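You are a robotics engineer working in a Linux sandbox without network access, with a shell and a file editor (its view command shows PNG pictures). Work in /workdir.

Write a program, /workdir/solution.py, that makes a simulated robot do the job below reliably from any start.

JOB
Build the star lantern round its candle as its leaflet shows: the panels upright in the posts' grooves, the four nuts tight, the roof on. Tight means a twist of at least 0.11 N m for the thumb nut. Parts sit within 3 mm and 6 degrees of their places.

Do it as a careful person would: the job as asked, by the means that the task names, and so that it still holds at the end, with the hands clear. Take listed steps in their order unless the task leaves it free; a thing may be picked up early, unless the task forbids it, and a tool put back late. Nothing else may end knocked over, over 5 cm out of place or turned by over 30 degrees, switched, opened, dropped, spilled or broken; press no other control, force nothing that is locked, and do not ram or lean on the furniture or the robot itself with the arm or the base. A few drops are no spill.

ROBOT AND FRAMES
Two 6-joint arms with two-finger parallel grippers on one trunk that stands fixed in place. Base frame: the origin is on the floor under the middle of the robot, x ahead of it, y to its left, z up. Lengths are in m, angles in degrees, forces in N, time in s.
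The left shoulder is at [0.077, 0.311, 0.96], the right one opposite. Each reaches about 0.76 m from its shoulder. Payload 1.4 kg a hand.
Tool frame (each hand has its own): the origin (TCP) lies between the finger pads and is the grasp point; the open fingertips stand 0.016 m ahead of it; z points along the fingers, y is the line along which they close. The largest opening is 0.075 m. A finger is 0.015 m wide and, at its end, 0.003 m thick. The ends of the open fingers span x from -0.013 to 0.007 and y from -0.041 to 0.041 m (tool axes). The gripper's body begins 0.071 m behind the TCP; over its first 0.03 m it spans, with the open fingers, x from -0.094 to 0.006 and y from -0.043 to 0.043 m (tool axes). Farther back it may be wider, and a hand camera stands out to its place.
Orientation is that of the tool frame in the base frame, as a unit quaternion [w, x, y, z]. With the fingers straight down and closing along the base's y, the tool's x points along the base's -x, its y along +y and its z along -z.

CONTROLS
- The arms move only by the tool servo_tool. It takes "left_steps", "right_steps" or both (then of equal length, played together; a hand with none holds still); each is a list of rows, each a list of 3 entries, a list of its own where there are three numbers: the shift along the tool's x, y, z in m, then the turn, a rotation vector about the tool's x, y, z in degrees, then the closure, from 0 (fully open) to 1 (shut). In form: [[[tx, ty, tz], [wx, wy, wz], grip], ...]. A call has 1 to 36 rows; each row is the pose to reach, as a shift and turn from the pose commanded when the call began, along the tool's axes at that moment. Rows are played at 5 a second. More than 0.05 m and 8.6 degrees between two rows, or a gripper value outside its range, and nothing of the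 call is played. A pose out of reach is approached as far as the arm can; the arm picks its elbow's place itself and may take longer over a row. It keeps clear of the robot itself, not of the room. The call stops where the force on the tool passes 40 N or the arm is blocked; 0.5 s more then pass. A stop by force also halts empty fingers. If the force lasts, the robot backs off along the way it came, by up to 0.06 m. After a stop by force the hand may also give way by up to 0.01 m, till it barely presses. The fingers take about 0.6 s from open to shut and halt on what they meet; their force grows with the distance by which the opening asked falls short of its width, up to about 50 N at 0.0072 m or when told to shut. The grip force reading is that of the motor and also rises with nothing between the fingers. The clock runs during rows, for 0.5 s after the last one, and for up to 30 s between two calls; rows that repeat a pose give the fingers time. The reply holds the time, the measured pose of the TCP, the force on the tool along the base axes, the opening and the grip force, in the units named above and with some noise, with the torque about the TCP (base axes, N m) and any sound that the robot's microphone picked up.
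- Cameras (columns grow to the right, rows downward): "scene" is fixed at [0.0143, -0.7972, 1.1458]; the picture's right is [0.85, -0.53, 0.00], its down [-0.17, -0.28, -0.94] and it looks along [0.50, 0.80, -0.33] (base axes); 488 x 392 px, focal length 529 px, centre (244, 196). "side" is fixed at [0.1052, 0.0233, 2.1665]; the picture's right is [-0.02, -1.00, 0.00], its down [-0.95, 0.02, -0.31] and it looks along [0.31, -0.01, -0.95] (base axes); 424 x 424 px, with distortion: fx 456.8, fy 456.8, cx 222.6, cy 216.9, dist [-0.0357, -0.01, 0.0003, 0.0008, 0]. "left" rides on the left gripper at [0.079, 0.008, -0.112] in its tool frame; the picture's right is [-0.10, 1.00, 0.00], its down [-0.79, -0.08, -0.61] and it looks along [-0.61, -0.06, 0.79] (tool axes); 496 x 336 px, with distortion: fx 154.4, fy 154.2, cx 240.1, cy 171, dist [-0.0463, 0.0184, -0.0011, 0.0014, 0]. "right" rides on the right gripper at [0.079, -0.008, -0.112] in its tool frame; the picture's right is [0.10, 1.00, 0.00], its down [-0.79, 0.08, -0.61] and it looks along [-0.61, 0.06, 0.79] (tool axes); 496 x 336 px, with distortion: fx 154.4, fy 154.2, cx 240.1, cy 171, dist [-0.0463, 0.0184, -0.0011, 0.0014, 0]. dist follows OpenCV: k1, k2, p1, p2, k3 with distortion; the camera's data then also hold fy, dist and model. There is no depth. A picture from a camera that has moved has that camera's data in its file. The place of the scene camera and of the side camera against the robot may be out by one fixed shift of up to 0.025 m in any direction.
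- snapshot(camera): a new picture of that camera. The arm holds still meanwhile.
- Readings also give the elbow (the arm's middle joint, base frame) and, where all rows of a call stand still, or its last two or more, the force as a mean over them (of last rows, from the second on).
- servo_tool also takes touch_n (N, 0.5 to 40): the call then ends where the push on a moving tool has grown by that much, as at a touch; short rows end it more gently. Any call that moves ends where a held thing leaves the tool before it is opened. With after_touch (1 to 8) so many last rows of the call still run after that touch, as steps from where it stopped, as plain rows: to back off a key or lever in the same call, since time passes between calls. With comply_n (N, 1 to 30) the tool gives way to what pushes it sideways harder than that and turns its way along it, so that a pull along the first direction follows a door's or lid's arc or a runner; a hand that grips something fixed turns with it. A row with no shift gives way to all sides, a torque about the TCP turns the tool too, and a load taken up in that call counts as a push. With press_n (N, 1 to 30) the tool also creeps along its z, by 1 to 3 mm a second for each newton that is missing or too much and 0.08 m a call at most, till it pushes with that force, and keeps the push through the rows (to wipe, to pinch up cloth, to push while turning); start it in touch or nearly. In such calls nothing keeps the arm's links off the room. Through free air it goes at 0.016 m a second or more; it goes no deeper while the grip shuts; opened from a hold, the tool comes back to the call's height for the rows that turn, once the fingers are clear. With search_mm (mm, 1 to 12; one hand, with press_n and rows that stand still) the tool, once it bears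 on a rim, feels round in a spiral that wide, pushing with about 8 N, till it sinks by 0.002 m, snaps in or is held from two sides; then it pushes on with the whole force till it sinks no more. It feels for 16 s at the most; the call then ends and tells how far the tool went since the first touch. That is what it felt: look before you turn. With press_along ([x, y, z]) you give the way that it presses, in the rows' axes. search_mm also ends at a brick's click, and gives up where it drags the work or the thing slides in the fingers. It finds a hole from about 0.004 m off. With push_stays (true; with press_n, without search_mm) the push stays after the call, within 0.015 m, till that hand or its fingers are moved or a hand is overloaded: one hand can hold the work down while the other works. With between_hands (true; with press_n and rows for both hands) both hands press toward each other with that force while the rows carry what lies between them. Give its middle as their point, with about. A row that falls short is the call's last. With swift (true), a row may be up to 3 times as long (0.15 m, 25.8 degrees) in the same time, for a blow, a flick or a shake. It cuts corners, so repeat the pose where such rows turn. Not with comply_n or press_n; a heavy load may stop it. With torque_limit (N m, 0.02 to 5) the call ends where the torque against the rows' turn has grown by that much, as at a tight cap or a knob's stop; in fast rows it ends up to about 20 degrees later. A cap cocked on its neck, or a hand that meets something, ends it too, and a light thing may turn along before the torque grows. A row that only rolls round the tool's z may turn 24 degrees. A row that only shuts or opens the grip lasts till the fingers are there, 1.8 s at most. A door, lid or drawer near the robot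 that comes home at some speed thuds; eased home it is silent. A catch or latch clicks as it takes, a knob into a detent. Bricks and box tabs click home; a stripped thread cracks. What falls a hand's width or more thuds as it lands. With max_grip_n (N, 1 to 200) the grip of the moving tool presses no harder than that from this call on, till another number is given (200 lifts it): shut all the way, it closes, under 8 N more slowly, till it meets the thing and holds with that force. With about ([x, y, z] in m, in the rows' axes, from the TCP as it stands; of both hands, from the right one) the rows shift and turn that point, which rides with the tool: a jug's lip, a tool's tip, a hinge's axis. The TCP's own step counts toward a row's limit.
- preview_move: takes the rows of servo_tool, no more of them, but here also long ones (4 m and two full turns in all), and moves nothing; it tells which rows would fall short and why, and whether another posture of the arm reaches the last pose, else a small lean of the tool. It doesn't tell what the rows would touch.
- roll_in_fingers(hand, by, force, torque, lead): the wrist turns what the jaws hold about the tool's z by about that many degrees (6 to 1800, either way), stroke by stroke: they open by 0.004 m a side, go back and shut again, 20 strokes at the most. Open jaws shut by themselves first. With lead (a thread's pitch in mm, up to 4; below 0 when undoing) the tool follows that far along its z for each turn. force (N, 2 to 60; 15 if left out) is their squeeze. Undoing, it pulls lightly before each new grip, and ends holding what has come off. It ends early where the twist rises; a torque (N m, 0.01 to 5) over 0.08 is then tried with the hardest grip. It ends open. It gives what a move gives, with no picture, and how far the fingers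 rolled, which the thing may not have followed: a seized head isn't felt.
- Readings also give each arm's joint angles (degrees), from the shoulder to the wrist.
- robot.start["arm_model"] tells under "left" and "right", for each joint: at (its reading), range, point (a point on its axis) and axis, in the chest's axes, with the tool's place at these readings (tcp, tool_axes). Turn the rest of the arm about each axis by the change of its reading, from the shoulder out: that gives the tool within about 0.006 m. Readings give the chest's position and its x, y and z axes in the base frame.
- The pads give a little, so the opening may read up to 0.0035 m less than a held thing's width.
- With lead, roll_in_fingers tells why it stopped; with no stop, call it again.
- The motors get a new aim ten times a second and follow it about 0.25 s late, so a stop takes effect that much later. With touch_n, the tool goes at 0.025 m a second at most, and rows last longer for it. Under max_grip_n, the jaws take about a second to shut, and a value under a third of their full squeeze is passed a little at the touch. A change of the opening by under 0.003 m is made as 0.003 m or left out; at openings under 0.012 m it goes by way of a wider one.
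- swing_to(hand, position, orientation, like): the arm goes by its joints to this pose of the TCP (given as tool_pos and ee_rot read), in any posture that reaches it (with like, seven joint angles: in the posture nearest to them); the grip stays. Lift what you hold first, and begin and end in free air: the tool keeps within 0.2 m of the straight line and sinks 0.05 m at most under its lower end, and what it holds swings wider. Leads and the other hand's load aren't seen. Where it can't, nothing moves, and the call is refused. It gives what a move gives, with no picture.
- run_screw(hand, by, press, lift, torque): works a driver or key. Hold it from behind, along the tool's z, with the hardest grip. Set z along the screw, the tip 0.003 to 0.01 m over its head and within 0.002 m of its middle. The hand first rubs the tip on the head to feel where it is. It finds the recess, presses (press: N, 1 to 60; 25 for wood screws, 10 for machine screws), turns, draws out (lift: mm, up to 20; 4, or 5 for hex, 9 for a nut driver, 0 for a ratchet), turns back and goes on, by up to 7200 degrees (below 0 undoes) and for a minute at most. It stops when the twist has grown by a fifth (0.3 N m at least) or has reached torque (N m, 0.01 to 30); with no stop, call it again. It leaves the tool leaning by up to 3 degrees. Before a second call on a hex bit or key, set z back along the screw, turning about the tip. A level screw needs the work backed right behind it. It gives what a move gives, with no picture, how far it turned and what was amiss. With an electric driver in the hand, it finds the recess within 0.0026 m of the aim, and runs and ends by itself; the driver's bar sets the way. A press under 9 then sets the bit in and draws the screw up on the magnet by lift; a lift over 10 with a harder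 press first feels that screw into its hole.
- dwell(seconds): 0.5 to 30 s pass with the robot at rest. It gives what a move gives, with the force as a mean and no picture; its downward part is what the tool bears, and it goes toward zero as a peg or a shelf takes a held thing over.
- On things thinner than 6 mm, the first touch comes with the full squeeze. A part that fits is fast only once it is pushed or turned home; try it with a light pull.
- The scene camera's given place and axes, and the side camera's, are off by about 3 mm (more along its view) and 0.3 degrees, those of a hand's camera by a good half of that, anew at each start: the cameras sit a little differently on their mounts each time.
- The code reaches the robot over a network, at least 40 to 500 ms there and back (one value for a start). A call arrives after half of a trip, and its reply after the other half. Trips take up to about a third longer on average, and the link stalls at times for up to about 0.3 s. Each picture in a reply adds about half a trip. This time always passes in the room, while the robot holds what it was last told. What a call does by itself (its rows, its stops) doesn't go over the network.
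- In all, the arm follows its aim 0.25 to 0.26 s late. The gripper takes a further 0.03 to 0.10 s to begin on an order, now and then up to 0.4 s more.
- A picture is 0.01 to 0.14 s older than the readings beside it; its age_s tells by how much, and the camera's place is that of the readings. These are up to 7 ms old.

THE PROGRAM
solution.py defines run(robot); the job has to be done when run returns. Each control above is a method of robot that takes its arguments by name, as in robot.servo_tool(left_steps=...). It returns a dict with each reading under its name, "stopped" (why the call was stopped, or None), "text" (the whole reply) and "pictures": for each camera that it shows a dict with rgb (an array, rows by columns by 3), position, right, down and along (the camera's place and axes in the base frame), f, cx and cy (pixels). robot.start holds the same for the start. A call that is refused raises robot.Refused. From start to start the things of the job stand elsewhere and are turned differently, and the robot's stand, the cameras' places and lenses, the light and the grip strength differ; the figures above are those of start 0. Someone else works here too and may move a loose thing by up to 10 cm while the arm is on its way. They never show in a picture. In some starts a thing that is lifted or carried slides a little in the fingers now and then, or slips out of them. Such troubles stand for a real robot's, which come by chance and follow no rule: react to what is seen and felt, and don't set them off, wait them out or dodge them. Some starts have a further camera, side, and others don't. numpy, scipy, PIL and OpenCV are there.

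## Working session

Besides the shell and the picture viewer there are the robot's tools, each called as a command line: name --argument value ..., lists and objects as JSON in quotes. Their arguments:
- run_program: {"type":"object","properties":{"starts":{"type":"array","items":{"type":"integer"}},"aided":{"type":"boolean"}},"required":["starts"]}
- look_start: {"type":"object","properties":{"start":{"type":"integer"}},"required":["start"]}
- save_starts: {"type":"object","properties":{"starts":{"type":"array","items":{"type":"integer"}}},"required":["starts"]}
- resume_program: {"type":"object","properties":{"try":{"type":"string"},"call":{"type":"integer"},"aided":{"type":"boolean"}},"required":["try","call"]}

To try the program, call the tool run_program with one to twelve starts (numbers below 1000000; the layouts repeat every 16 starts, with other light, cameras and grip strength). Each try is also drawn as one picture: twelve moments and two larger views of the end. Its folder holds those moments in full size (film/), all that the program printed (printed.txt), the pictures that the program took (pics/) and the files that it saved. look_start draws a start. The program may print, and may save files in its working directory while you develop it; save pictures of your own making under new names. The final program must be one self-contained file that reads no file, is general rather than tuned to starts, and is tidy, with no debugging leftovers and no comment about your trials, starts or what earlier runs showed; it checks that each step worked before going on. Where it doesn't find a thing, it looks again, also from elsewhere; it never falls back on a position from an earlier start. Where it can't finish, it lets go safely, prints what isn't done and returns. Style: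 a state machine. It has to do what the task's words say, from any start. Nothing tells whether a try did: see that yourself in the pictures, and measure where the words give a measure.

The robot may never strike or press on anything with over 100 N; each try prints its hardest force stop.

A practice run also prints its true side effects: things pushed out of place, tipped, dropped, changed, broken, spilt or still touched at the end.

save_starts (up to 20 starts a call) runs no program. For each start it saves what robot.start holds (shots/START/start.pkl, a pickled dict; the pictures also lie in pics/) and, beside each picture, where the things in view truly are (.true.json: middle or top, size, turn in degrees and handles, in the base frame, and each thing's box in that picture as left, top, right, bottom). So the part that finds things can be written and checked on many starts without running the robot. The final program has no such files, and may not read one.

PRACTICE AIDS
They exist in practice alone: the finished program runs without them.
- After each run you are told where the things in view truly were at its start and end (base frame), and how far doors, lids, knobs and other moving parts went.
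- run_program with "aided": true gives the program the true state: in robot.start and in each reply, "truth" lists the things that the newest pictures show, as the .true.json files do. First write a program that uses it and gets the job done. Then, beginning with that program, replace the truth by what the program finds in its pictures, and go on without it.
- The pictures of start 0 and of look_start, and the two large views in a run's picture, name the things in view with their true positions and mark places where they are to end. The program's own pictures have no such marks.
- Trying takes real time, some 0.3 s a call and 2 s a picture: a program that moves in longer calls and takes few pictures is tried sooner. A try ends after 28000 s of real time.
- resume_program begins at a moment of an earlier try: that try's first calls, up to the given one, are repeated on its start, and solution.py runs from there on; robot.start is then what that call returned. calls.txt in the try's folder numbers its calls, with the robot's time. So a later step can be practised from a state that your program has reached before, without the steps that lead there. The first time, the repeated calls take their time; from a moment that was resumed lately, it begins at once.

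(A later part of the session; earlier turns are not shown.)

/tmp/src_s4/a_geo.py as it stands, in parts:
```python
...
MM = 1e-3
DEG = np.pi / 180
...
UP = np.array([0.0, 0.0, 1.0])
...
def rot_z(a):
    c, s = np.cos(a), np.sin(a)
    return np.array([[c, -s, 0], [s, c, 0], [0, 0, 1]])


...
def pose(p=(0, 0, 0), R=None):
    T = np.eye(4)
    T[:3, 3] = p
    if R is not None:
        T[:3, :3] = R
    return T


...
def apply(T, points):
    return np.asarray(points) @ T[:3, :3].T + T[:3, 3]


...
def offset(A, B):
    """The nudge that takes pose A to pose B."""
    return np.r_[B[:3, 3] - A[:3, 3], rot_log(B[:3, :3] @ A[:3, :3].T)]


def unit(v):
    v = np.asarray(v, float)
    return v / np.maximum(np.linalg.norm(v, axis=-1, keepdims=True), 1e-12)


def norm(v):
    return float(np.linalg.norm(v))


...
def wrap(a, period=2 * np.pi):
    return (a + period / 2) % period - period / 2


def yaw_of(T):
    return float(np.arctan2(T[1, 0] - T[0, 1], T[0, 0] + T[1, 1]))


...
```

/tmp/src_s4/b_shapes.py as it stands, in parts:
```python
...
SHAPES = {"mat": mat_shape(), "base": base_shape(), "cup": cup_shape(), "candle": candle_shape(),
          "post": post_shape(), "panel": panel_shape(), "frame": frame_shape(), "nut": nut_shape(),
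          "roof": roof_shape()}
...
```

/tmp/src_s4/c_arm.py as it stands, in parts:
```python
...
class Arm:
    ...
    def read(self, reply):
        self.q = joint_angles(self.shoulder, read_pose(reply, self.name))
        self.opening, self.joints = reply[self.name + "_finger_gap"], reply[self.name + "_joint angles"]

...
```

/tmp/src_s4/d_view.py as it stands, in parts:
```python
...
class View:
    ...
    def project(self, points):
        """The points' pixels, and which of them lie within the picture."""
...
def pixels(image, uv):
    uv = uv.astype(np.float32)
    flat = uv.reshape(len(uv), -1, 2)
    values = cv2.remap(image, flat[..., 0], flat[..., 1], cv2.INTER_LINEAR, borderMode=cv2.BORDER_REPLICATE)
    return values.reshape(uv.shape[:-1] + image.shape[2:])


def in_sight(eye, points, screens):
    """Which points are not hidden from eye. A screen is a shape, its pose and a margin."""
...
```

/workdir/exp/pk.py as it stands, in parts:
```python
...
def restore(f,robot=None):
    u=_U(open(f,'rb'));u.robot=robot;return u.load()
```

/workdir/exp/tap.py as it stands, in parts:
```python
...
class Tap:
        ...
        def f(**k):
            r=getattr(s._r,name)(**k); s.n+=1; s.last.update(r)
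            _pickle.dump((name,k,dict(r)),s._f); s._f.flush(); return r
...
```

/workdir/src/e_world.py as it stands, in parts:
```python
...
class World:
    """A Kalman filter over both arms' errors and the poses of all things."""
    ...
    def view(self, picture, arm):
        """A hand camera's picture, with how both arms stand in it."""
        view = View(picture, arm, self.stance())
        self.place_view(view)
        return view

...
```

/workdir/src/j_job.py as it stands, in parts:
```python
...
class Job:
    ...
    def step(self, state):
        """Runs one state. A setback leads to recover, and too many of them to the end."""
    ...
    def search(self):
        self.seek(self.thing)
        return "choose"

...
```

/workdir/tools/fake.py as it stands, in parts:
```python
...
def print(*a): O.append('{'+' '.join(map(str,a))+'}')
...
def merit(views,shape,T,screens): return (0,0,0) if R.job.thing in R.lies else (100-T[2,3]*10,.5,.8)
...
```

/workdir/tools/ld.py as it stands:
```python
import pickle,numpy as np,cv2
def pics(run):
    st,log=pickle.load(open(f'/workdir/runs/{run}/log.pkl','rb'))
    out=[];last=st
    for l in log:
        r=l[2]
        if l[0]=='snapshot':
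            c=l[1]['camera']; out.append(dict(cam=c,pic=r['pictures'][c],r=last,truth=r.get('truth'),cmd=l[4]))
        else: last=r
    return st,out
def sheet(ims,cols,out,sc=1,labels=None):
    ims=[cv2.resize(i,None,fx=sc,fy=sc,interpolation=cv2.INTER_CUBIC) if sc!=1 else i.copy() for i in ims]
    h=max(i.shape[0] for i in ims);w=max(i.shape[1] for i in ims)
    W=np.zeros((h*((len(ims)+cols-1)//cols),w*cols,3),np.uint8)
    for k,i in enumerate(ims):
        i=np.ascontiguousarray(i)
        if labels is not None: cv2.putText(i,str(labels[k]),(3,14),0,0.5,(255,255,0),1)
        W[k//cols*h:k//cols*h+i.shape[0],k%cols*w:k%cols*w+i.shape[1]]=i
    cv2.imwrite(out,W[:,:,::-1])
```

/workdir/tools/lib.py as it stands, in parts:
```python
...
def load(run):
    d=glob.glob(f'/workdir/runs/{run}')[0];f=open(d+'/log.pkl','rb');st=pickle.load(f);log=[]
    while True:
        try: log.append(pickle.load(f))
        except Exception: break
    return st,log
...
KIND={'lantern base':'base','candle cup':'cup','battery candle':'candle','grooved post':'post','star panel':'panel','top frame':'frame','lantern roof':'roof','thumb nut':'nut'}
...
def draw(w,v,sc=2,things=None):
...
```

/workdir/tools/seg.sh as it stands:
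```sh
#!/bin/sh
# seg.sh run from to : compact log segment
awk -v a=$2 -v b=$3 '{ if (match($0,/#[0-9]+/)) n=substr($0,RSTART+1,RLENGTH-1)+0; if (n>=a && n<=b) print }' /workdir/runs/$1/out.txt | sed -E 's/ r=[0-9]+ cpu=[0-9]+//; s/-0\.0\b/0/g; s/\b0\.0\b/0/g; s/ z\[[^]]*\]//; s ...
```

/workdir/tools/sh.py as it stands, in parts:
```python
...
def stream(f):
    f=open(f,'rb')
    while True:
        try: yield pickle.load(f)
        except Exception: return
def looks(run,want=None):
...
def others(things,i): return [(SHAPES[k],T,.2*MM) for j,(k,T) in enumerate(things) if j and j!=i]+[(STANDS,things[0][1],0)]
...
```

View /workdir/o.png

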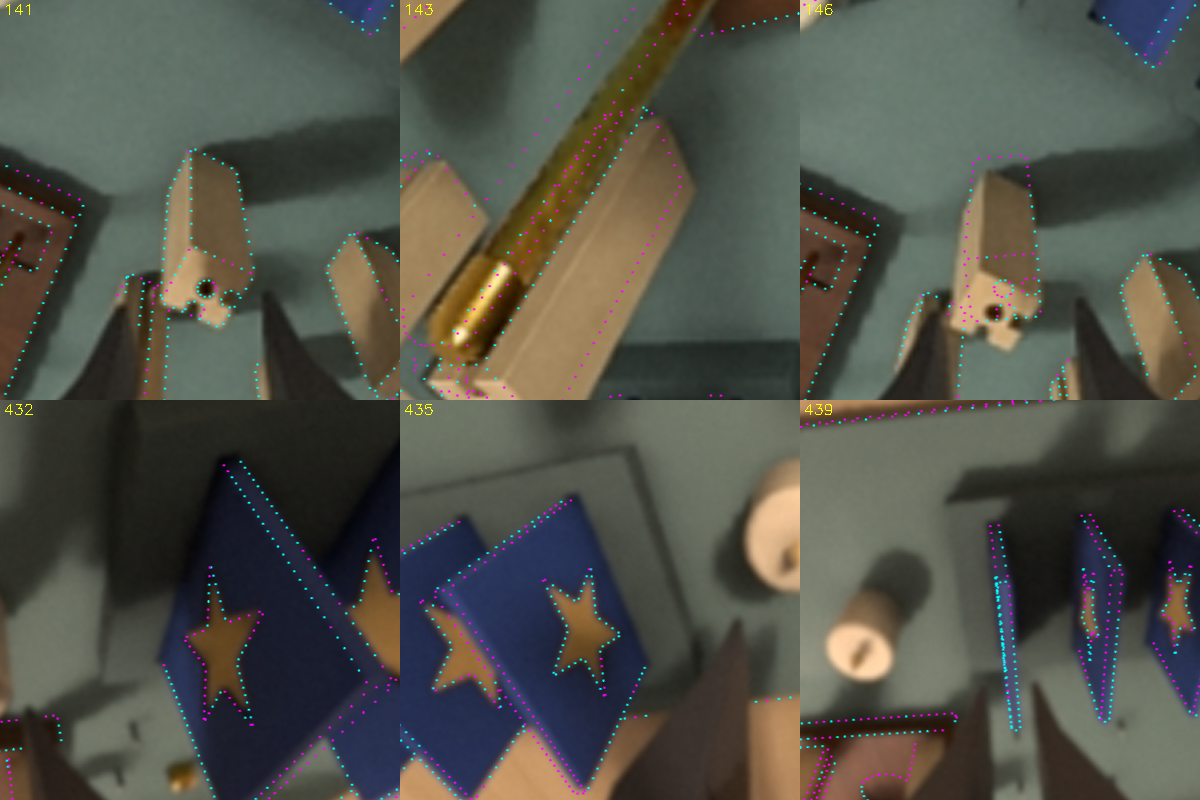

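```bash
cd /workdir; python - <<'EOF'
import re,glob,numpy as np
for d in sorted(glob.glob('runs/014_*')):
    prev=None;o=[];picks=0
    for l in open(d+'/out.txt'):
        m=re.match(r'#(\d+) .* cpu=\d+ (\w+) (\w*)',l)
        if m:
            st,kind=m[2],m[3]
            if st=='take': prev=np.zeros(6);picks+=1
        m=re.search(r'look#(\d+).* in\[([^]]*)\]',l)
        if m and prev is not None:
            v=np.array(m[2].split(),float);dd=v-prev
            if np.abs(dd[:3]).max()>2.2 or np.abs(dd[3:]).max()>3: o.append(f'#{m[1]} {st} {kind} {dd.round(1).tolist()}')
            prev=v
    print(d[-2:],picks,'; '.join(o)[:420])
EOF
tools/seg.sh 014_start35 456 476 130; tools/seg.sh 014_start35 536 552 130; tools/seg.sh 014_start41 459 486 130;  tools/seg.sh 014_start41 516 527 130
```

```text
32 8 #100 take post [-2.3, 0.2, 0.4, -0.1, -0.8, 0.0]; #456 take roof [-0.0, -0.0, -3.9, -0.0, 0.7, 0.0]
34 5 #278 align cup [-4.9, 0.1, -1.2, 0.1, 20.3, 0.0]; #281 align cup [5.3, 0.0, -5.4, 0.0, 9.7, 0.1]; #284 align cup [1.8, -0.1, -1.3, 0.0, 7.7, 0.0]; #294 recover cup [-1.3, -0.3, 10.3, 0.1, -39.4, -0.0]
35 12 #398 take panel [-3.0, 0.4, 0.9, -0.2, -1.4, -0.0]
37 15 #376 take panel [2.3, 0.1, 0.2, -0.0, 1.2, -0.0]; #552 insert roof [1.2, -0.2, -4.3, -0.1, 0.2, -0.7]
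38 17 #188 insert post [3.2, 0.1, -0.9, 0.0, 1.7, 0.0]; #273 insert post [2.4, 0.1, 0.2, -0.0, 1.8, 0.0]; #358 insert post [-2.4, 0.0, 1.1, 0.0, -1.4, 0.0]; #431 align panel [-2.5, 0.0, 0.2, 0.0, -1.6, -0.2]; #580 align panel [-1.2, 0.0, 2.7, 0.1, -0.6, 0.0]; #600 insert panel [-2.5, -0.0, 1.1, 0.0, -2.5, 0.1]
39 12 
40 7 
41 8 
43 12 #581 align roof [3.6, -0.1, 0.3, 0.2, 5.4, -0.1]; #602 align roof [-4.9, 0.0, 2.5, -0.3, -8.3, 0.7]; #657 align roof [3.5, -0.1, 0.7, 0.2, 5.3, -0.2]; #681 align roof [-5.0, -0.1, 2.0, -0.2, -7.3, 0.8]
44 3 #82 align nut [-8.8, 0.1, 6.4, 0.0, -11.1, 0.0]; #98 align nut [10.2, -0.3, -8.9, 0.0, 10.1, 0.0]
45 9 #456 insert roof [2.3, 0.1, -0.7, 0.0, 3.6, 0.7]; #458 recover roof [3.0, -0.2, -2.0, 0.4, 3.0, 0.9]; #462 align roof [-5.3, -0.1, 4.3, -0.2, -6.8, -1.4]; #476 insert roof [2.4, -0.1, -1.2, 0.3, 3.7, 0.6]; #478 recover roof [2.3, -0.1, -1.5, 0.3, 2.7, 0.4]; #481 align roof [-4.6, 0.2, 2.5, -0.6, -6.3, -1.2]; #501 insert roof [2.1, 0.0, -1.3, -0.1, 3.5, 0.3]; #503 recover roof [2.3, -0.2, -1.6, 0.3, 3.2, 0.1]
47 16 #157 take post [-2.9, -0.1, 0.5, 0.1, -1.0, -0.0]; #209 insert post [0.3, 0.2, 7.7, -0.3, -1.1, -0.2]
L458 lr goal[-0.8 -0.3 83.5 0.1 0.3 -0.1] in[-0.1 -0.3 1.6 0.2 0.3 0.1] m[0.54 0.78] T[365 14 890] yaw-179 t0
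L461 lr goal[-0.3 -0.1 85.7 0.1 0 0] in[-0.1 -0.3 1.6 0.3 0.3 0.1] m[0.54 0.78] T[365 14 892] yaw-179 t0
#461 t=1094 insert panel
M462 [0] [-0.1 -1.9 81.5] aim[-0.4 -1.1 7.0] F[-1 1 2]
M463 [] [-1.9 -0.5 84.9] aim[-1.5 -0.1 0.3] F[-3 2 -1]
M464 [0.8] [0 -1.7 81.6] aim[-0.3 -0.8 6.6] F[1 -1 3]
L466 lr goal[0.4 -1.0 81.8 -0.6 -0.3 0.1] in[0 -0.3 1.6 0.3 0.3 0.1] m[0.58 0.78] T[366 13 888] yaw-179 t0
M467 [] [-1.3 -0.5 85.8] aim[-1.1 -0.1 1.1] F[-0 0 -2]
M468 [1.2] [0.1 -0.6 81.8] aim[-0.1 0 6.7] F[-0 1 2]
M469 [] [-0.4 -0.3 87.0] aim[-0.5 -0.1 2.2] F[-3 3 -1]
M470 [1.6] [-0.6 -3.2 81.4] aim[-1.0 -2.1 6.3] F[-2 2 1]
M471 [] [-1.9 -1.9 85.1] aim[-1.5 -1.5 0.7] F[-2 3 -1]
M472 [2.2] [0.3 -1.6 81.5] aim[0.2 -0.7 6.5] F[4 -4 3]
L474 lr goal[0.2 -2.0 81.7 -0.7 -0.3 0.4] in[0 -0.3 1.6 0.3 0.3 0.1] m[0.56 0.78] T[366 12 888] yaw-178 t1
setback in insert: the panel does not go in
#474 t=1130 recover panel
L476 l goal[-0.2 -2.4 107.8 -0.7 -0.4 0.3] in[-0.1 -0.3 1.1 0.3 0 0.1] m[0.50 0.74] T[365 12 914] yaw-178 t1
#476 t=1134 carry panel
M536 [0.8] [-0.1 -1.5 81.5] aim[-0.2 -1.0 6.4] F[-2 2 1]
L538 lr goal[0.2 -1.5 81.9 -0.5 -0.3 0.1] in[0.4 -0.5 1.5 0.4 0.6 0.2] m[0.59 0.78] T[365 13 888] yaw-178 t0
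M539 [] [0.8 -2.6 87.7] aim[0.5 -1.9 2.8] F[3 -2 1]
M540 [1.2] [-0.4 -2.3 81.9] aim[-0.6 -1.3 6.9] F[0 -1 2]
M541 [] [-1.3 -1.1 85.3] aim[-1.0 -0.5 0.4] F[-2 3 -2]
M542 [1.6] [0.3 -2.4 81.9] aim[0 -1.6 6.8] F[1 -2 3]
M543 [] [-0.2 -1.2 85.6] aim[-0.3 -0.8 0.7] F[-3 2 -1]
M544 [2.2] [0.2 -3.5 81.7] aim[-0.2 -2.1 6.7] F[-2 2 0]
L546 lr goal[0.8 -3.3 81.9 -1.0 -0.5 0.6] in[0.4 -0.5 1.5 0.4 0.6 0.2] m[0.58 0.78] T[366 11 888] yaw-178 t1
setback in insert: the panel does not go in
#546 t=1278 recover panel
L548 l goal[0.3 -3.3 105.0 -0.9 -0.6 0.3] in[0 -0.4 1.0 0.4 0.2 0.2] m[0.50 0.74] T[365 11 911] yaw-178 t1
#548 t=1282 carry panel
setback in carry: out of reach
#548 t=1282 recover panel
L549 l goal[-218.9 -281.3 118.8 -1.3 -1.7 -90.5] in[0.3 -0.4 0.4 0.4 0.3 0.2] m[0.51 0.75] T[365 11 911] yaw-178 t1
#549 t=1282 carry panel
setback in carry: out of reach
#549 t=1282 recover panel
L550 l goal[-219.0 -281.3 119.5 -1.2 -1.8 -90.5] in[0.3 -0.4 -0.3 0.4 0.1 0.2] m[0.50 0.74] T[365 11 911] yaw-178 t1
#550 t=1282 carry panel
setback in carry: out of reach
#550 t=1282 recover panel
L551 l goal[-219.4 -281.2 120.1 -1.1 -1.9 -90.5] in[0.6 -0.4 -0.9 0.4 0.1 0.2] m[0.51 0.75] T[365 11 911] yaw-178 t1
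#551 t=1282 carry panel
setback in carry: out of reach
#551 t=1282 recover panel
L552 l goal[-219.5 -281.3 121.2 -1.0 -2.1 -90.5] in[0.7 -0.3 -2.0 0.4 -0.1 0.2] m[0.49 0.75] T[365 11 911] yaw-178 t1
#552 t=1282 carry panel
setback in carry: out of reach
#552 t=1282 recover panel
L461 l goal[148.6 145.4 3.5 -1.1 0.8 1.0] in[-2.0 0.2 1.0 -0.1 -1.4 0.1] m[0.15 0.19] T[515 265 811] yaw-91 t1
#461 t=981 carry panel
#462 t=987 align panel
L466 lr goal[-0.1 2.0 112.3 0.8 0.3 0.2] in[-1.3 0.1 -0.1 0.1 -0.5 0.1] m[0.50 0.59] T[369 117 920] yaw-92 t1
L469 lr goal[0.1 1.4 83.5 0.1 0.2 0.2] in[-1.4 0 -0.1 0.1 -0.5 0.1] m[0.45 0.53] T[369 117 891] yaw-92 t0
L472 lr goal[-0.1 -0.1 85.5 -0.1 0 -0.1] in[-1.6 0 0 0.1 -0.6 0.1] m[0.45 0.53] T[368 116 893] yaw-92 t0
#472 t=1011 insert panel
M473 [0] [0.1 -1.0 80.7] aim[-0.1 -0.3 6.1] F[-0 0 2]
M474 [] [0 0.5 84.0] aim[-0.1 0.6 0.4] F[-6 5 -3]
M475 [0.8] [0.7 0.5 80.4] aim[0.2 0.9 5.4] F[-0 0 2]
L477 lr goal[0.5 0 81.0 -0.3 -0.3 0.1] in[-1.7 0 0 0.1 -0.6 0.2] m[0.43 0.51] T[369 116 888] yaw-92 t0
M478 [] [0 -0.4 85.5] aim[-0.1 -0.1 1.5] F[4 -2 1]
M479 [1.2] [1.1 -0.5 80.5] aim[0.4 0 5.5] F[0 0 3]
M480 [] [0.2 0.6 83.8] aim[0 0.9 0.4] F[-3 2 -0]
M481 [1.6] [3.1 0 80.7] aim[2.1 0.4 5.7] F[1 -1 4]
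M482 [] [1.9 1.9 83.8] aim[1.4 1.8 0.1] F[-2 1 -2]
M483 [2.2] [1.2 0.3 80.8] aim[0.6 0.7 5.8] F[2 -3 3]
L485 lr goal[0.7 -0.1 81.0 -0.3 -0.4 0.1] in[-1.7 -0.1 0 0.2 -0.7 0.2] m[0.43 0.52] T[369 116 888] yaw-92 t0
setback in insert: the panel does not go in
#485 t=1045 recover panel
M516 [1.2] [1.5 0.5 80.9] aim[1.1 0.8 5.9] F[-4 2 1]
M517 [] [0.6 1.3 85.0] aim[0.4 1.4 1.2] F[-2 1 -1]
M518 [1.6] [1.4 -1.3 81.3] aim[0.3 -1.0 6.3] F[4 -2 3]
M519 [] [0.6 0.4 85.9] aim[-0.2 0.3 1.7] F[-3 2 -1]
M520 [2.2] [1.8 -0.6 81.0] aim[1.0 -0.1 6.0] F[1 -1 2]
L522 lr goal[1.8 -0.1 81.2 -0.4 -0.5 0.4] in[-1.8 -0.1 0.1 0.2 -1.0 0.2] m[0.35 0.54] T[370 116 888] yaw-92 t1
setback in insert: the panel does not go in
#522 t=1127 recover panel
L524 l goal[1.3 0.1 105.4 -0.4 -0.1 0.3] in[-1.5 -0.2 0.5 0.3 -1.3 0.3] m[0.29 0.23] T[370 116 913] yaw-92 t0
#524 t=1130 carry panel
#525 t=1136 align panel
setback in align: the right arm fell short
#526 t=1139 recover panel
L527 l goal[3.2 -0.1 27.8 -0.5 -0.7 -0.3] in[-1.9 -0.3 0.3 0.3 -1.6 0.3] m[0.15 0.19] T[518 264 821] yaw-91 t3
#527 t=1139 carry panel
```

```bash
cd /workdir; export OMP_NUM_THREADS=1 OPENBLAS_NUM_THREADS=1; grep "take panel" runs/014_start35/out.txt runs/014_start41/out.txt runs/014_start37/out.txt runs/014_start38/out.txt | cut -c15-160; python tools/sh.py 014_start35 2 70 5 465r 466r 465 466
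```

```text
35/out.txt:#306 t=771 r=1660 cpu=87 take panel left seat=3 at[446 290 795] tilt2 yaw90 tool 2/0 slant0 open16 stop0
35/out.txt:#352 t=867 r=1897 cpu=94 take panel left seat=2 at[489 292 795] tilt1 yaw91 tool 1/0 slant0 open16 stop0
35/out.txt:#389 t=947 r=2101 cpu=98 take panel left seat=1 at[531 292 795] tilt1 yaw91 tool 5/6 slant0 open16 stop0
35/out.txt:#435 t=1037 r=2321 cpu=104 take panel left seat=0 at[573 294 795] tilt1 yaw91 tool 8/6 slant6 open16 stop0
41/out.txt:#435 t=908 r=2512 cpu=97 take panel left seat=3 at[520 256 796] tilt3 yaw90 tool 6/6 slant3 open16 stop0
41/out.txt:#451 t=956 r=2598 cpu=100 take panel left seat=3 at[519 255 795] tilt3 yaw90 tool 6/6 slant3 open16 stop0
37/out.txt:#315 t=797 r=1825 cpu=84 take panel left seat=3 at[504 424 795] tilt2 yaw91 tool 2/0 slant0 open16 stop0
37/out.txt:#367 t=917 r=2132 cpu=91 take panel left seat=1 at[547 424 795] tilt1 yaw90 tool 12/12 slant0 open16 stop0
37/out.txt:#403 t=1002 r=2356 cpu=95 take panel left seat=2 at[590 423 794] tilt1 yaw90 tool 31/30 slant6 open16 stop0
37/out.txt:#442 t=1091 r=2575 cpu=100 take panel left seat=0 at[631 425 795] tilt1 yaw91 tool 29/30 slant0 open75 stop35
38/out.txt:#367 t=790 r=1791 cpu=88 take panel left seat=3 at[492 340 792] tilt2 yaw91 tool 2/0 slant0 open16 stop0
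38/out.txt:#417 t=880 r=2045 cpu=95 take panel left seat=1 at[534 342 792] tilt1 yaw91 tool 1/0 slant0 open16 stop0
38/out.txt:#469 t=982 r=2318 cpu=102 take panel left seat=2 at[576 344 792] tilt1 yaw91 tool 7/6 slant6 open16 stop0
38/out.txt:#525 t=1090 r=2644 cpu=109 take panel left seat=0 at[619 346 792] tilt1 yaw91 tool 29/30 slant0 open75 stop35
38/out.txt:#555 t=1160 r=2788 cpu=113 take panel left seat=0 at[616 345 792] tilt5 yaw90 tool 25/30 slant0 open75 stop35
```

View /workdir/o.png

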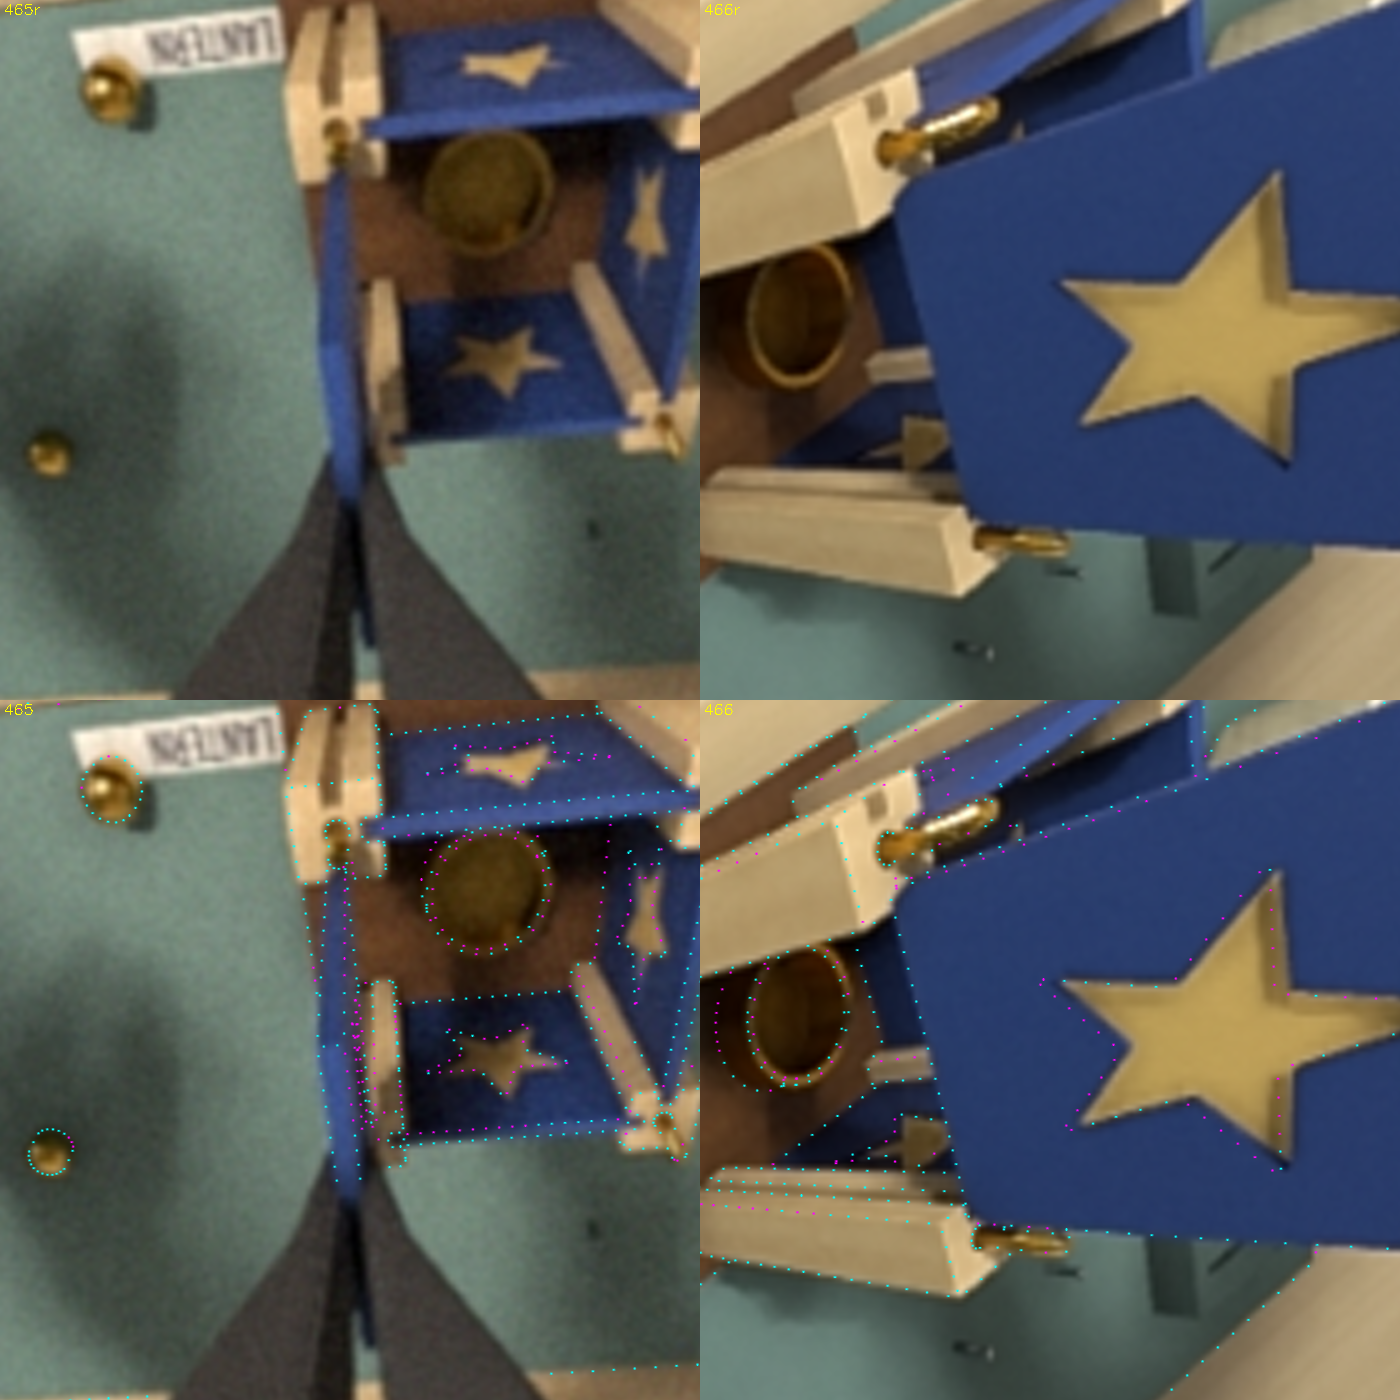

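```bash
cd /workdir; export OMP_NUM_THREADS=1 OPENBLAS_NUM_THREADS=1; cat > /tmp/an/q1.py <<'EOF'
import sys;sys.argv=['x'];__name__='m'
exec(open('/workdir/tools/sh.py').read())
import re
res=[]
for d in sorted(glob.glob('/workdir/runs/014_*')):
    run=d.split('/')[-1];txt=open(d+'/out.txt').read()
    S=list(stream(d+'/log.pkl'));seq=[]
    for n,v,things,cur,state in looks(run):
        if cur is None or things[cur][0]!='post' or state not in('take','align'): continue
        T=things[cur][1];sh=SHAPES['post']
        tr=[t for t in S[n][2].get('truth') or [] if KIND[t['name']]=='post']
        t=min(tr,key=lambda t:norm(t['centre']-apply(T,sh.centre)),default=None)
        if t is None or norm(t['centre']-apply(T,sh.centre))>.025: continue
        k0=int(np.round(wrap(t['yaw']*DEG-yaw_of(T))/(np.pi/2)))%4
        m=np.array([merit([v],sh,T@pose(R=rot_z((k+k0)*np.pi/2)),others(things,cur))[0] for k in range(4)])
        res.append((run[-2:],n,state,v.name,k0,m[0]-m[1:]))
pickle.dump(res,open('/tmp/an/q1.pkl','wb'))
grp=[];
for r in res:
    if not grp or r[0]!=grp[-1][-1][0] or (r[2]=='take' and grp[-1][-1][2]=='align'): grp.append([])
    grp[-1].append(r)
for g in grp:
    tk=[r[5] for r in g if r[2]=='take'];al=[r[5] for r in g if r[2]=='align'][:4]
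    print(g[0][0],g[0][1],'wrong' if any(r[4] for r in g) else '     ','first',np.round(tk[0]) if tk else '','take',np.round(np.sum(tk,0)),'align',np.round(np.sum(al,0)))
EOF
python /tmp/an/q1.py; python tools/sh.py 014_start41 2 70 5 476r 477r
```

```text
32 90       first [2. 8. 9.] take [-2. 26. 40.] align [16. 52. 34.]
32 132       first [ 6. 12.  8.] take [19. 54. 30.] align [26. 67. 48.]
35 155       first [ 4. 10.  3.] take [20. 41. 11.] align [35. 86. 24.]
35 194 wrong first [5. 9. 5.] take [12. 28. 14.] align [13. 21.  7.]
35 230       first [-0.  6.  6.] take [-8. 15. 19.] align [ 4. 34. 27.]
35 268       first [ 7.  7. -0.] take [31. 27. -6.] align [25. 17.  2.]
37 133       first [ 5. 11.  3.] take [15. 41. 13.] align [36. 53. 19.]
37 169       first [4. 9. 4.] take [25. 49. 25.] align [12. 30. 22.]
37 216       first [0. 6. 6.] take [23. 65. 38.] align [26. 36. 13.]
37 281       first [ 9. 10.  1.] take [38. 33.  2.] align [24. 27.  8.]
38 139       first [0. 2. 3.] take [16. 46. 33.] align [18. 46. 26.]
38 200       first [ 6. 11.  8.] take [16. 34. 21.] align [40. 42. 12.]
39 132       first [ 6. 11.  4.] take [19. 40. 13.] align [30. 53. 11.]
39 189       first [ 6. 13.  8.] take [24. 42. 22.] align [ 6. 29. 19.]
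40 394       first [1. 6. 6.] take [ 2. 38. 43.] align [-4. 40. 43.]
41 69 wrong first [5. 5. 2.] take [34. 65. 22.] align [21. 29. 10.]
41 108       first [ 6. 17. 11.] take [25. 44. 19.] align [27. 33.  0.]
41 148       first [-10.  -3.   7.] take [-15.  13.  23.] align [-13.   4.  16.]
41 218       first [ 8.  6. -1.] take [21. 14. -6.] align [42. 75. 36.]
41 331       first [10.  8. -1.] take [23. 19. -6.] align [35. 60. 25.]
43 90       first [4. 8. 6.] take [ 7. 21. 21.] align [30. 60. 26.]
43 133       first [7. 9. 1.] take [22. 18.  2.] align [ 1. 32. 27.]
45 116       first [ 6. 11.  4.] take [27. 51. 18.] align [45. 62. 20.]
45 153       first [3. 9. 5.] take [16. 35. 22.] align [21. 56. 35.]
47 151       first [-0.  6.  7.] take [-4. 20. 23.] align [17. 53. 33.]
47 183       first [ 4. 11.  9.] take [14. 43. 35.] align [ 8. 54. 42.]
```

View /workdir/o.png

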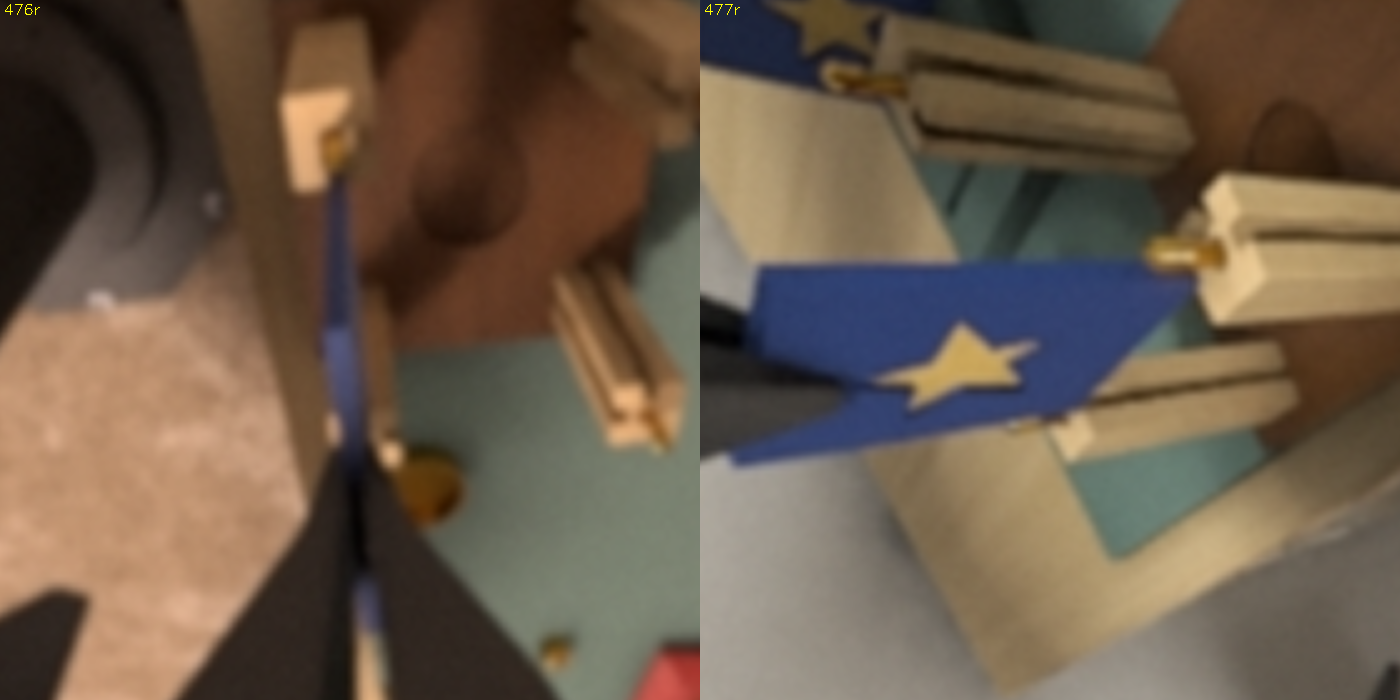

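```bash
cd /workdir; export OMP_NUM_THREADS=1 OPENBLAS_NUM_THREADS=1; cat > /tmp/an/q2.py <<'EOF'
import sys;sys.argv=['x'];__name__='m'
exec(open('/workdir/tools/sh.py').read())
def feats(view,T,screens):
    out=[];light=np.log(view.image.sum(2)+20)
    u,z=np.meshgrid(np.linspace(-6,6,17),np.linspace(6,80,20))
    for k in range(4):
        F=T@pose(R=rot_z(k*np.pi/2))
        P=apply(F,np.stack([np.full(u.shape,9.9),u,z],-1)*MM)
        uv,good=view.project(P)
        good=good&in_sight(view.eye,(P+F[:3,0]*.5*MM).reshape(-1,3),view.screens+screens+[(SHAPES['post'],T,0)]).reshape(u.shape)
        rows=good.all(1)
        if rows.sum()>=4:
            uv=uv[rows];al=uv[-1,8]-uv[0,8];w=abs(np.cross(np.r_[unit(al),0],np.r_[np.mean(uv[:,-1]-uv[:,0],0),0])[2])
            L=pixels(light,uv);p=np.median(L-L[:,[0,1,-2,-1]].mean(1,keepdims=True),axis=0);a,b=p[:2].mean(),p[-2:].mean();mid=p[3:-3]
            ridge=max(mid.max()-max(a,b),min(a,b)-mid.min(),0)
            out.append(('side',k,w,norm(al),ridge,abs(a-b)))
        P=apply(F,np.array([(7.4,y,85) for y in(-6,0,6)])*MM);uv,good=view.project(P)
        if good.all() and in_sight(view.eye,P+UP*.5*MM,view.screens+screens+[(SHAPES['post'],T,0)]).all():
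            q=view.project(apply(F,np.array([[2.4,0,85]])*MM))[0][0];d=uv[2]-uv[0];w=min(norm(d)/12*5,abs(np.cross(np.r_[unit(d),0],np.r_[q-uv[1],0])[2]))
            L=pixels(light,uv);out.append(('top',k,w,0,max(min(L[0],L[2])-L[1],L[1]-max(L[0],L[2]),0),abs(L[0]-L[2])))
    return out
res=[]
for d in sorted(glob.glob('/workdir/runs/014_*')):
    run=d.split('/')[-1];S=list(stream(d+'/log.pkl'))
    for n,v,things,cur,state in looks(run):
        if cur is None or things[cur][0]!='post' or state not in('take','align','inspect','release'): continue
        T=things[cur][1];sh=SHAPES['post']
        tr=[t for t in S[n][2].get('truth') or [] if KIND[t['name']]=='post']
        t=min(tr,key=lambda t:norm(t['centre']-apply(T,sh.centre)),default=None)
        if t is None or norm(t['centre']-apply(T,sh.centre))>.025: continue
        k0=int(np.round(wrap(t['yaw']*DEG-yaw_of(T))/(np.pi/2)))%4
        res.append((run[-2:],n,state,feats(v,T@pose(R=rot_z(k0*np.pi/2)),others(things,cur))))
pickle.dump(res,open('/tmp/an/q2.pkl','wb'))
for kind,bins in(('side',(0,4,6,8,11,15,99)),('top',(0,2,3,4,5,7,99))):
    for lo,hi in zip(bins,bins[1:]):
        for g in(1,0):
            x=[f[4] for r in res for f in r[3] if f[0]==kind and lo<=f[2]<hi and (f[1]<2)==g]
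            if x: print(kind,lo,hi,'groove' if g else 'plain ',len(x),np.percentile(x,[2,10,25,50,75,90,98]).round(3))
EOF
python /tmp/an/q2.py
```

```text
side 0 4 groove 93 [0.    0.    0.    0.011 0.035 0.084 0.178]
side 0 4 plain  144 [0.    0.    0.    0.    0.004 0.009 0.022]
side 4 6 groove 58 [0.    0.    0.166 0.189 0.368 0.838 0.944]
side 4 6 plain  10 [0.    0.    0.    0.    0.007 0.01  0.01 ]
side 6 8 groove 38 [0.173 0.179 0.188 0.214 0.323 1.023 1.117]
side 6 8 plain  9 [0.004 0.004 0.007 0.01  0.012 0.017 0.02 ]
side 8 11 groove 52 [0.197 0.236 0.248 0.579 0.779 0.977 1.349]
side 8 11 plain  58 [0.    0.002 0.007 0.012 0.016 0.019 0.025]
side 11 15 groove 143 [0.366 0.542 0.727 0.878 0.934 0.981 1.101]
side 11 15 plain  128 [0.    0.004 0.006 0.009 0.014 0.018 0.025]
side 15 99 groove 77 [0.305 0.428 0.465 1.017 1.203 1.266 1.336]
side 15 99 plain  104 [0.    0.003 0.005 0.008 0.011 0.017 0.024]
top 0 2 groove 11 [0.    0.    0.042 0.143 0.197 0.218 0.301]
top 0 2 plain  73 [0.    0.    0.    0.    0.    0.009 0.056]
top 2 3 groove 167 [0.    0.07  0.118 0.343 0.478 0.599 1.089]
top 2 3 plain  141 [0.    0.    0.    0.    0.01  0.031 0.099]
top 3 4 groove 252 [0.    0.    0.147 0.401 0.722 1.111 1.284]
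top 3 4 plain  226 [0.    0.    0.    0.    0.022 0.068 0.108]
top 4 5 groove 229 [0.    0.    0.147 0.503 0.721 1.007 1.271]
top 4 5 plain  264 [0.    0.    0.    0.    0.025 0.052 0.199]
top 5 7 groove 34 [0.132 0.328 0.428 0.582 0.716 0.961 1.054]
top 5 7 plain  32 [0.    0.    0.    0.    0.005 0.017 0.032]
top 7 99 groove 9 [0.458 0.462 0.538 0.6   1.087 1.141 1.149]
top 7 99 plain  11 [0.    0.    0.    0.    0.003 0.006 0.007]
```

```bash
cd /workdir; export OMP_NUM_THREADS=1 OPENBLAS_NUM_THREADS=1; cat exp/pk.py; ls runs/014_start38/s01*; cat > /tmp/an/r1.py <<'EOF'
exec(open('/workdir/tools/lib.py').read())
st,log=load('014_start38')
class Rep:
    Refused=KeyError
    def __init__(s,n): s.n=n;s.start=st
    def __getattr__(s,name):
        def f(**k):
            e=log[s.n];s.n+=1;assert e[0]==name,(e[0],name,s.n);return e[2]
        return f
r=Rep(139);job,state=restore('/workdir/runs/014_start38/s0139.pkl',r);w=job.world
if state!='inspect': state=job.step(state)
ims=[];_obs=World.observe
def obs(self,views,*a):
    v=views[0];ims.append(draw(w,v,1.4));e0=v.arm.errors.copy();b0=w.base.T;T0=v.T.copy();_obs(self,views,*a);ims.append(draw(w,v,1.4))
    print(r.n,'cam',offset(T0,v.T)*([1e3]*3+[57.3]*3),'base',offset(b0,w.base.T)*([1e3]*3+[57.3]*3),log[r.n-1][2]['pictures'][v.arm.name].get('age_s'))
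World.observe=obs
print(job.step(state));sheet(ims[2:4],2,'/workdir/o.png')
for n in(141,142):print({k:v for k,v in log[n][2].items() if k in('left_tool_pos','left_ee_rot','left_contact_force','t')})
EOF
python /tmp/an/r1.py
```

```text
import pickle as _pickle, io as _io
class _P(_pickle.Pickler):
    def persistent_id(s,o):
        g=globals()
        if isinstance(o,type) and g.get(o.__name__) is o and not o.__module__.startswith(('scipy','numpy')): return ('c',o.__name__)
        if isinstance(o,Shape):
            for k,v in SHAPES.items():
                if v is o: return ('s',k)
            for k,v in g.items():
                if v is o: return ('c',k)
        if type(o).__name__=='Tap': return ('r',0)
    def reducer_override(s,o):
        if type(o).__name__=='View':
            return (type(o).__new__,(type(o),),{k:v for k,v in o.__dict__.items() if k not in('image','chances','screens')}) if 0 else (_view,({k:v for k,v in o.__dict__.items() if k not in('image','chances','screens')},))
        return NotImplemented
class _view:
    def __new__(c,d):
        v=View.__new__(View);v.__dict__.update(d);v.image=v.rgb.astype(np.float32);v.chances=tone_chances(v.rgb);v.screens=[];return v
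class _U(_pickle.Unpickler):
    robot=None
    def persistent_load(s,p): return {'c':lambda:globals()[p[1]],'s':lambda:SHAPES[p[1]],'r':lambda:s.robot}[p[0]]()
def save(o,f): _P(open(f,'wb'),4).dump(o)
def restore(f,robot=None):
    u=_U(open(f,'rb'));u.robot=robot;return u.load()
runs/014_start38/s0102.pkl
runs/014_start38/s0107.pkl
runs/014_start38/s0111.pkl
runs/014_start38/s0123.pkl
runs/014_start38/s0126.pkl
runs/014_start38/s0131.pkl
runs/014_start38/s0136.pkl
runs/014_start38/s0139.pkl
runs/014_start38/s0143.pkl
runs/014_start38/s0149.pkl
runs/014_start38/s0152.pkl
runs/014_start38/s0159.pkl
runs/014_start38/s0163.pkl
runs/014_start38/s0172.pkl
runs/014_start38/s0179.pkl
runs/014_start38/s0188.pkl
runs/014_start38/s0193.pkl
runs/014_start38/s0197.pkl
141 cam [ 0.652 -1.077 -0.738 -0.082 -0.123 -0.208] base [-0.055  0.034  0.025  0.024 -0.034  0.028] 0.019
143 cam [ 0.246 -0.185  0.045 -0.169 -0.099  0.08 ] base [-0.005  0.025  0.078  0.039 -0.002  0.016] 0.025
plan
{'t': 323.2, 'left_tool_pos': [0.4613, 0.2429, 0.8316], 'left_ee_rot': [0.278, -0.589, 0.759, 0.021], 'left_contact_force': [-1.3, -0.1, 0.5]}
{}
```

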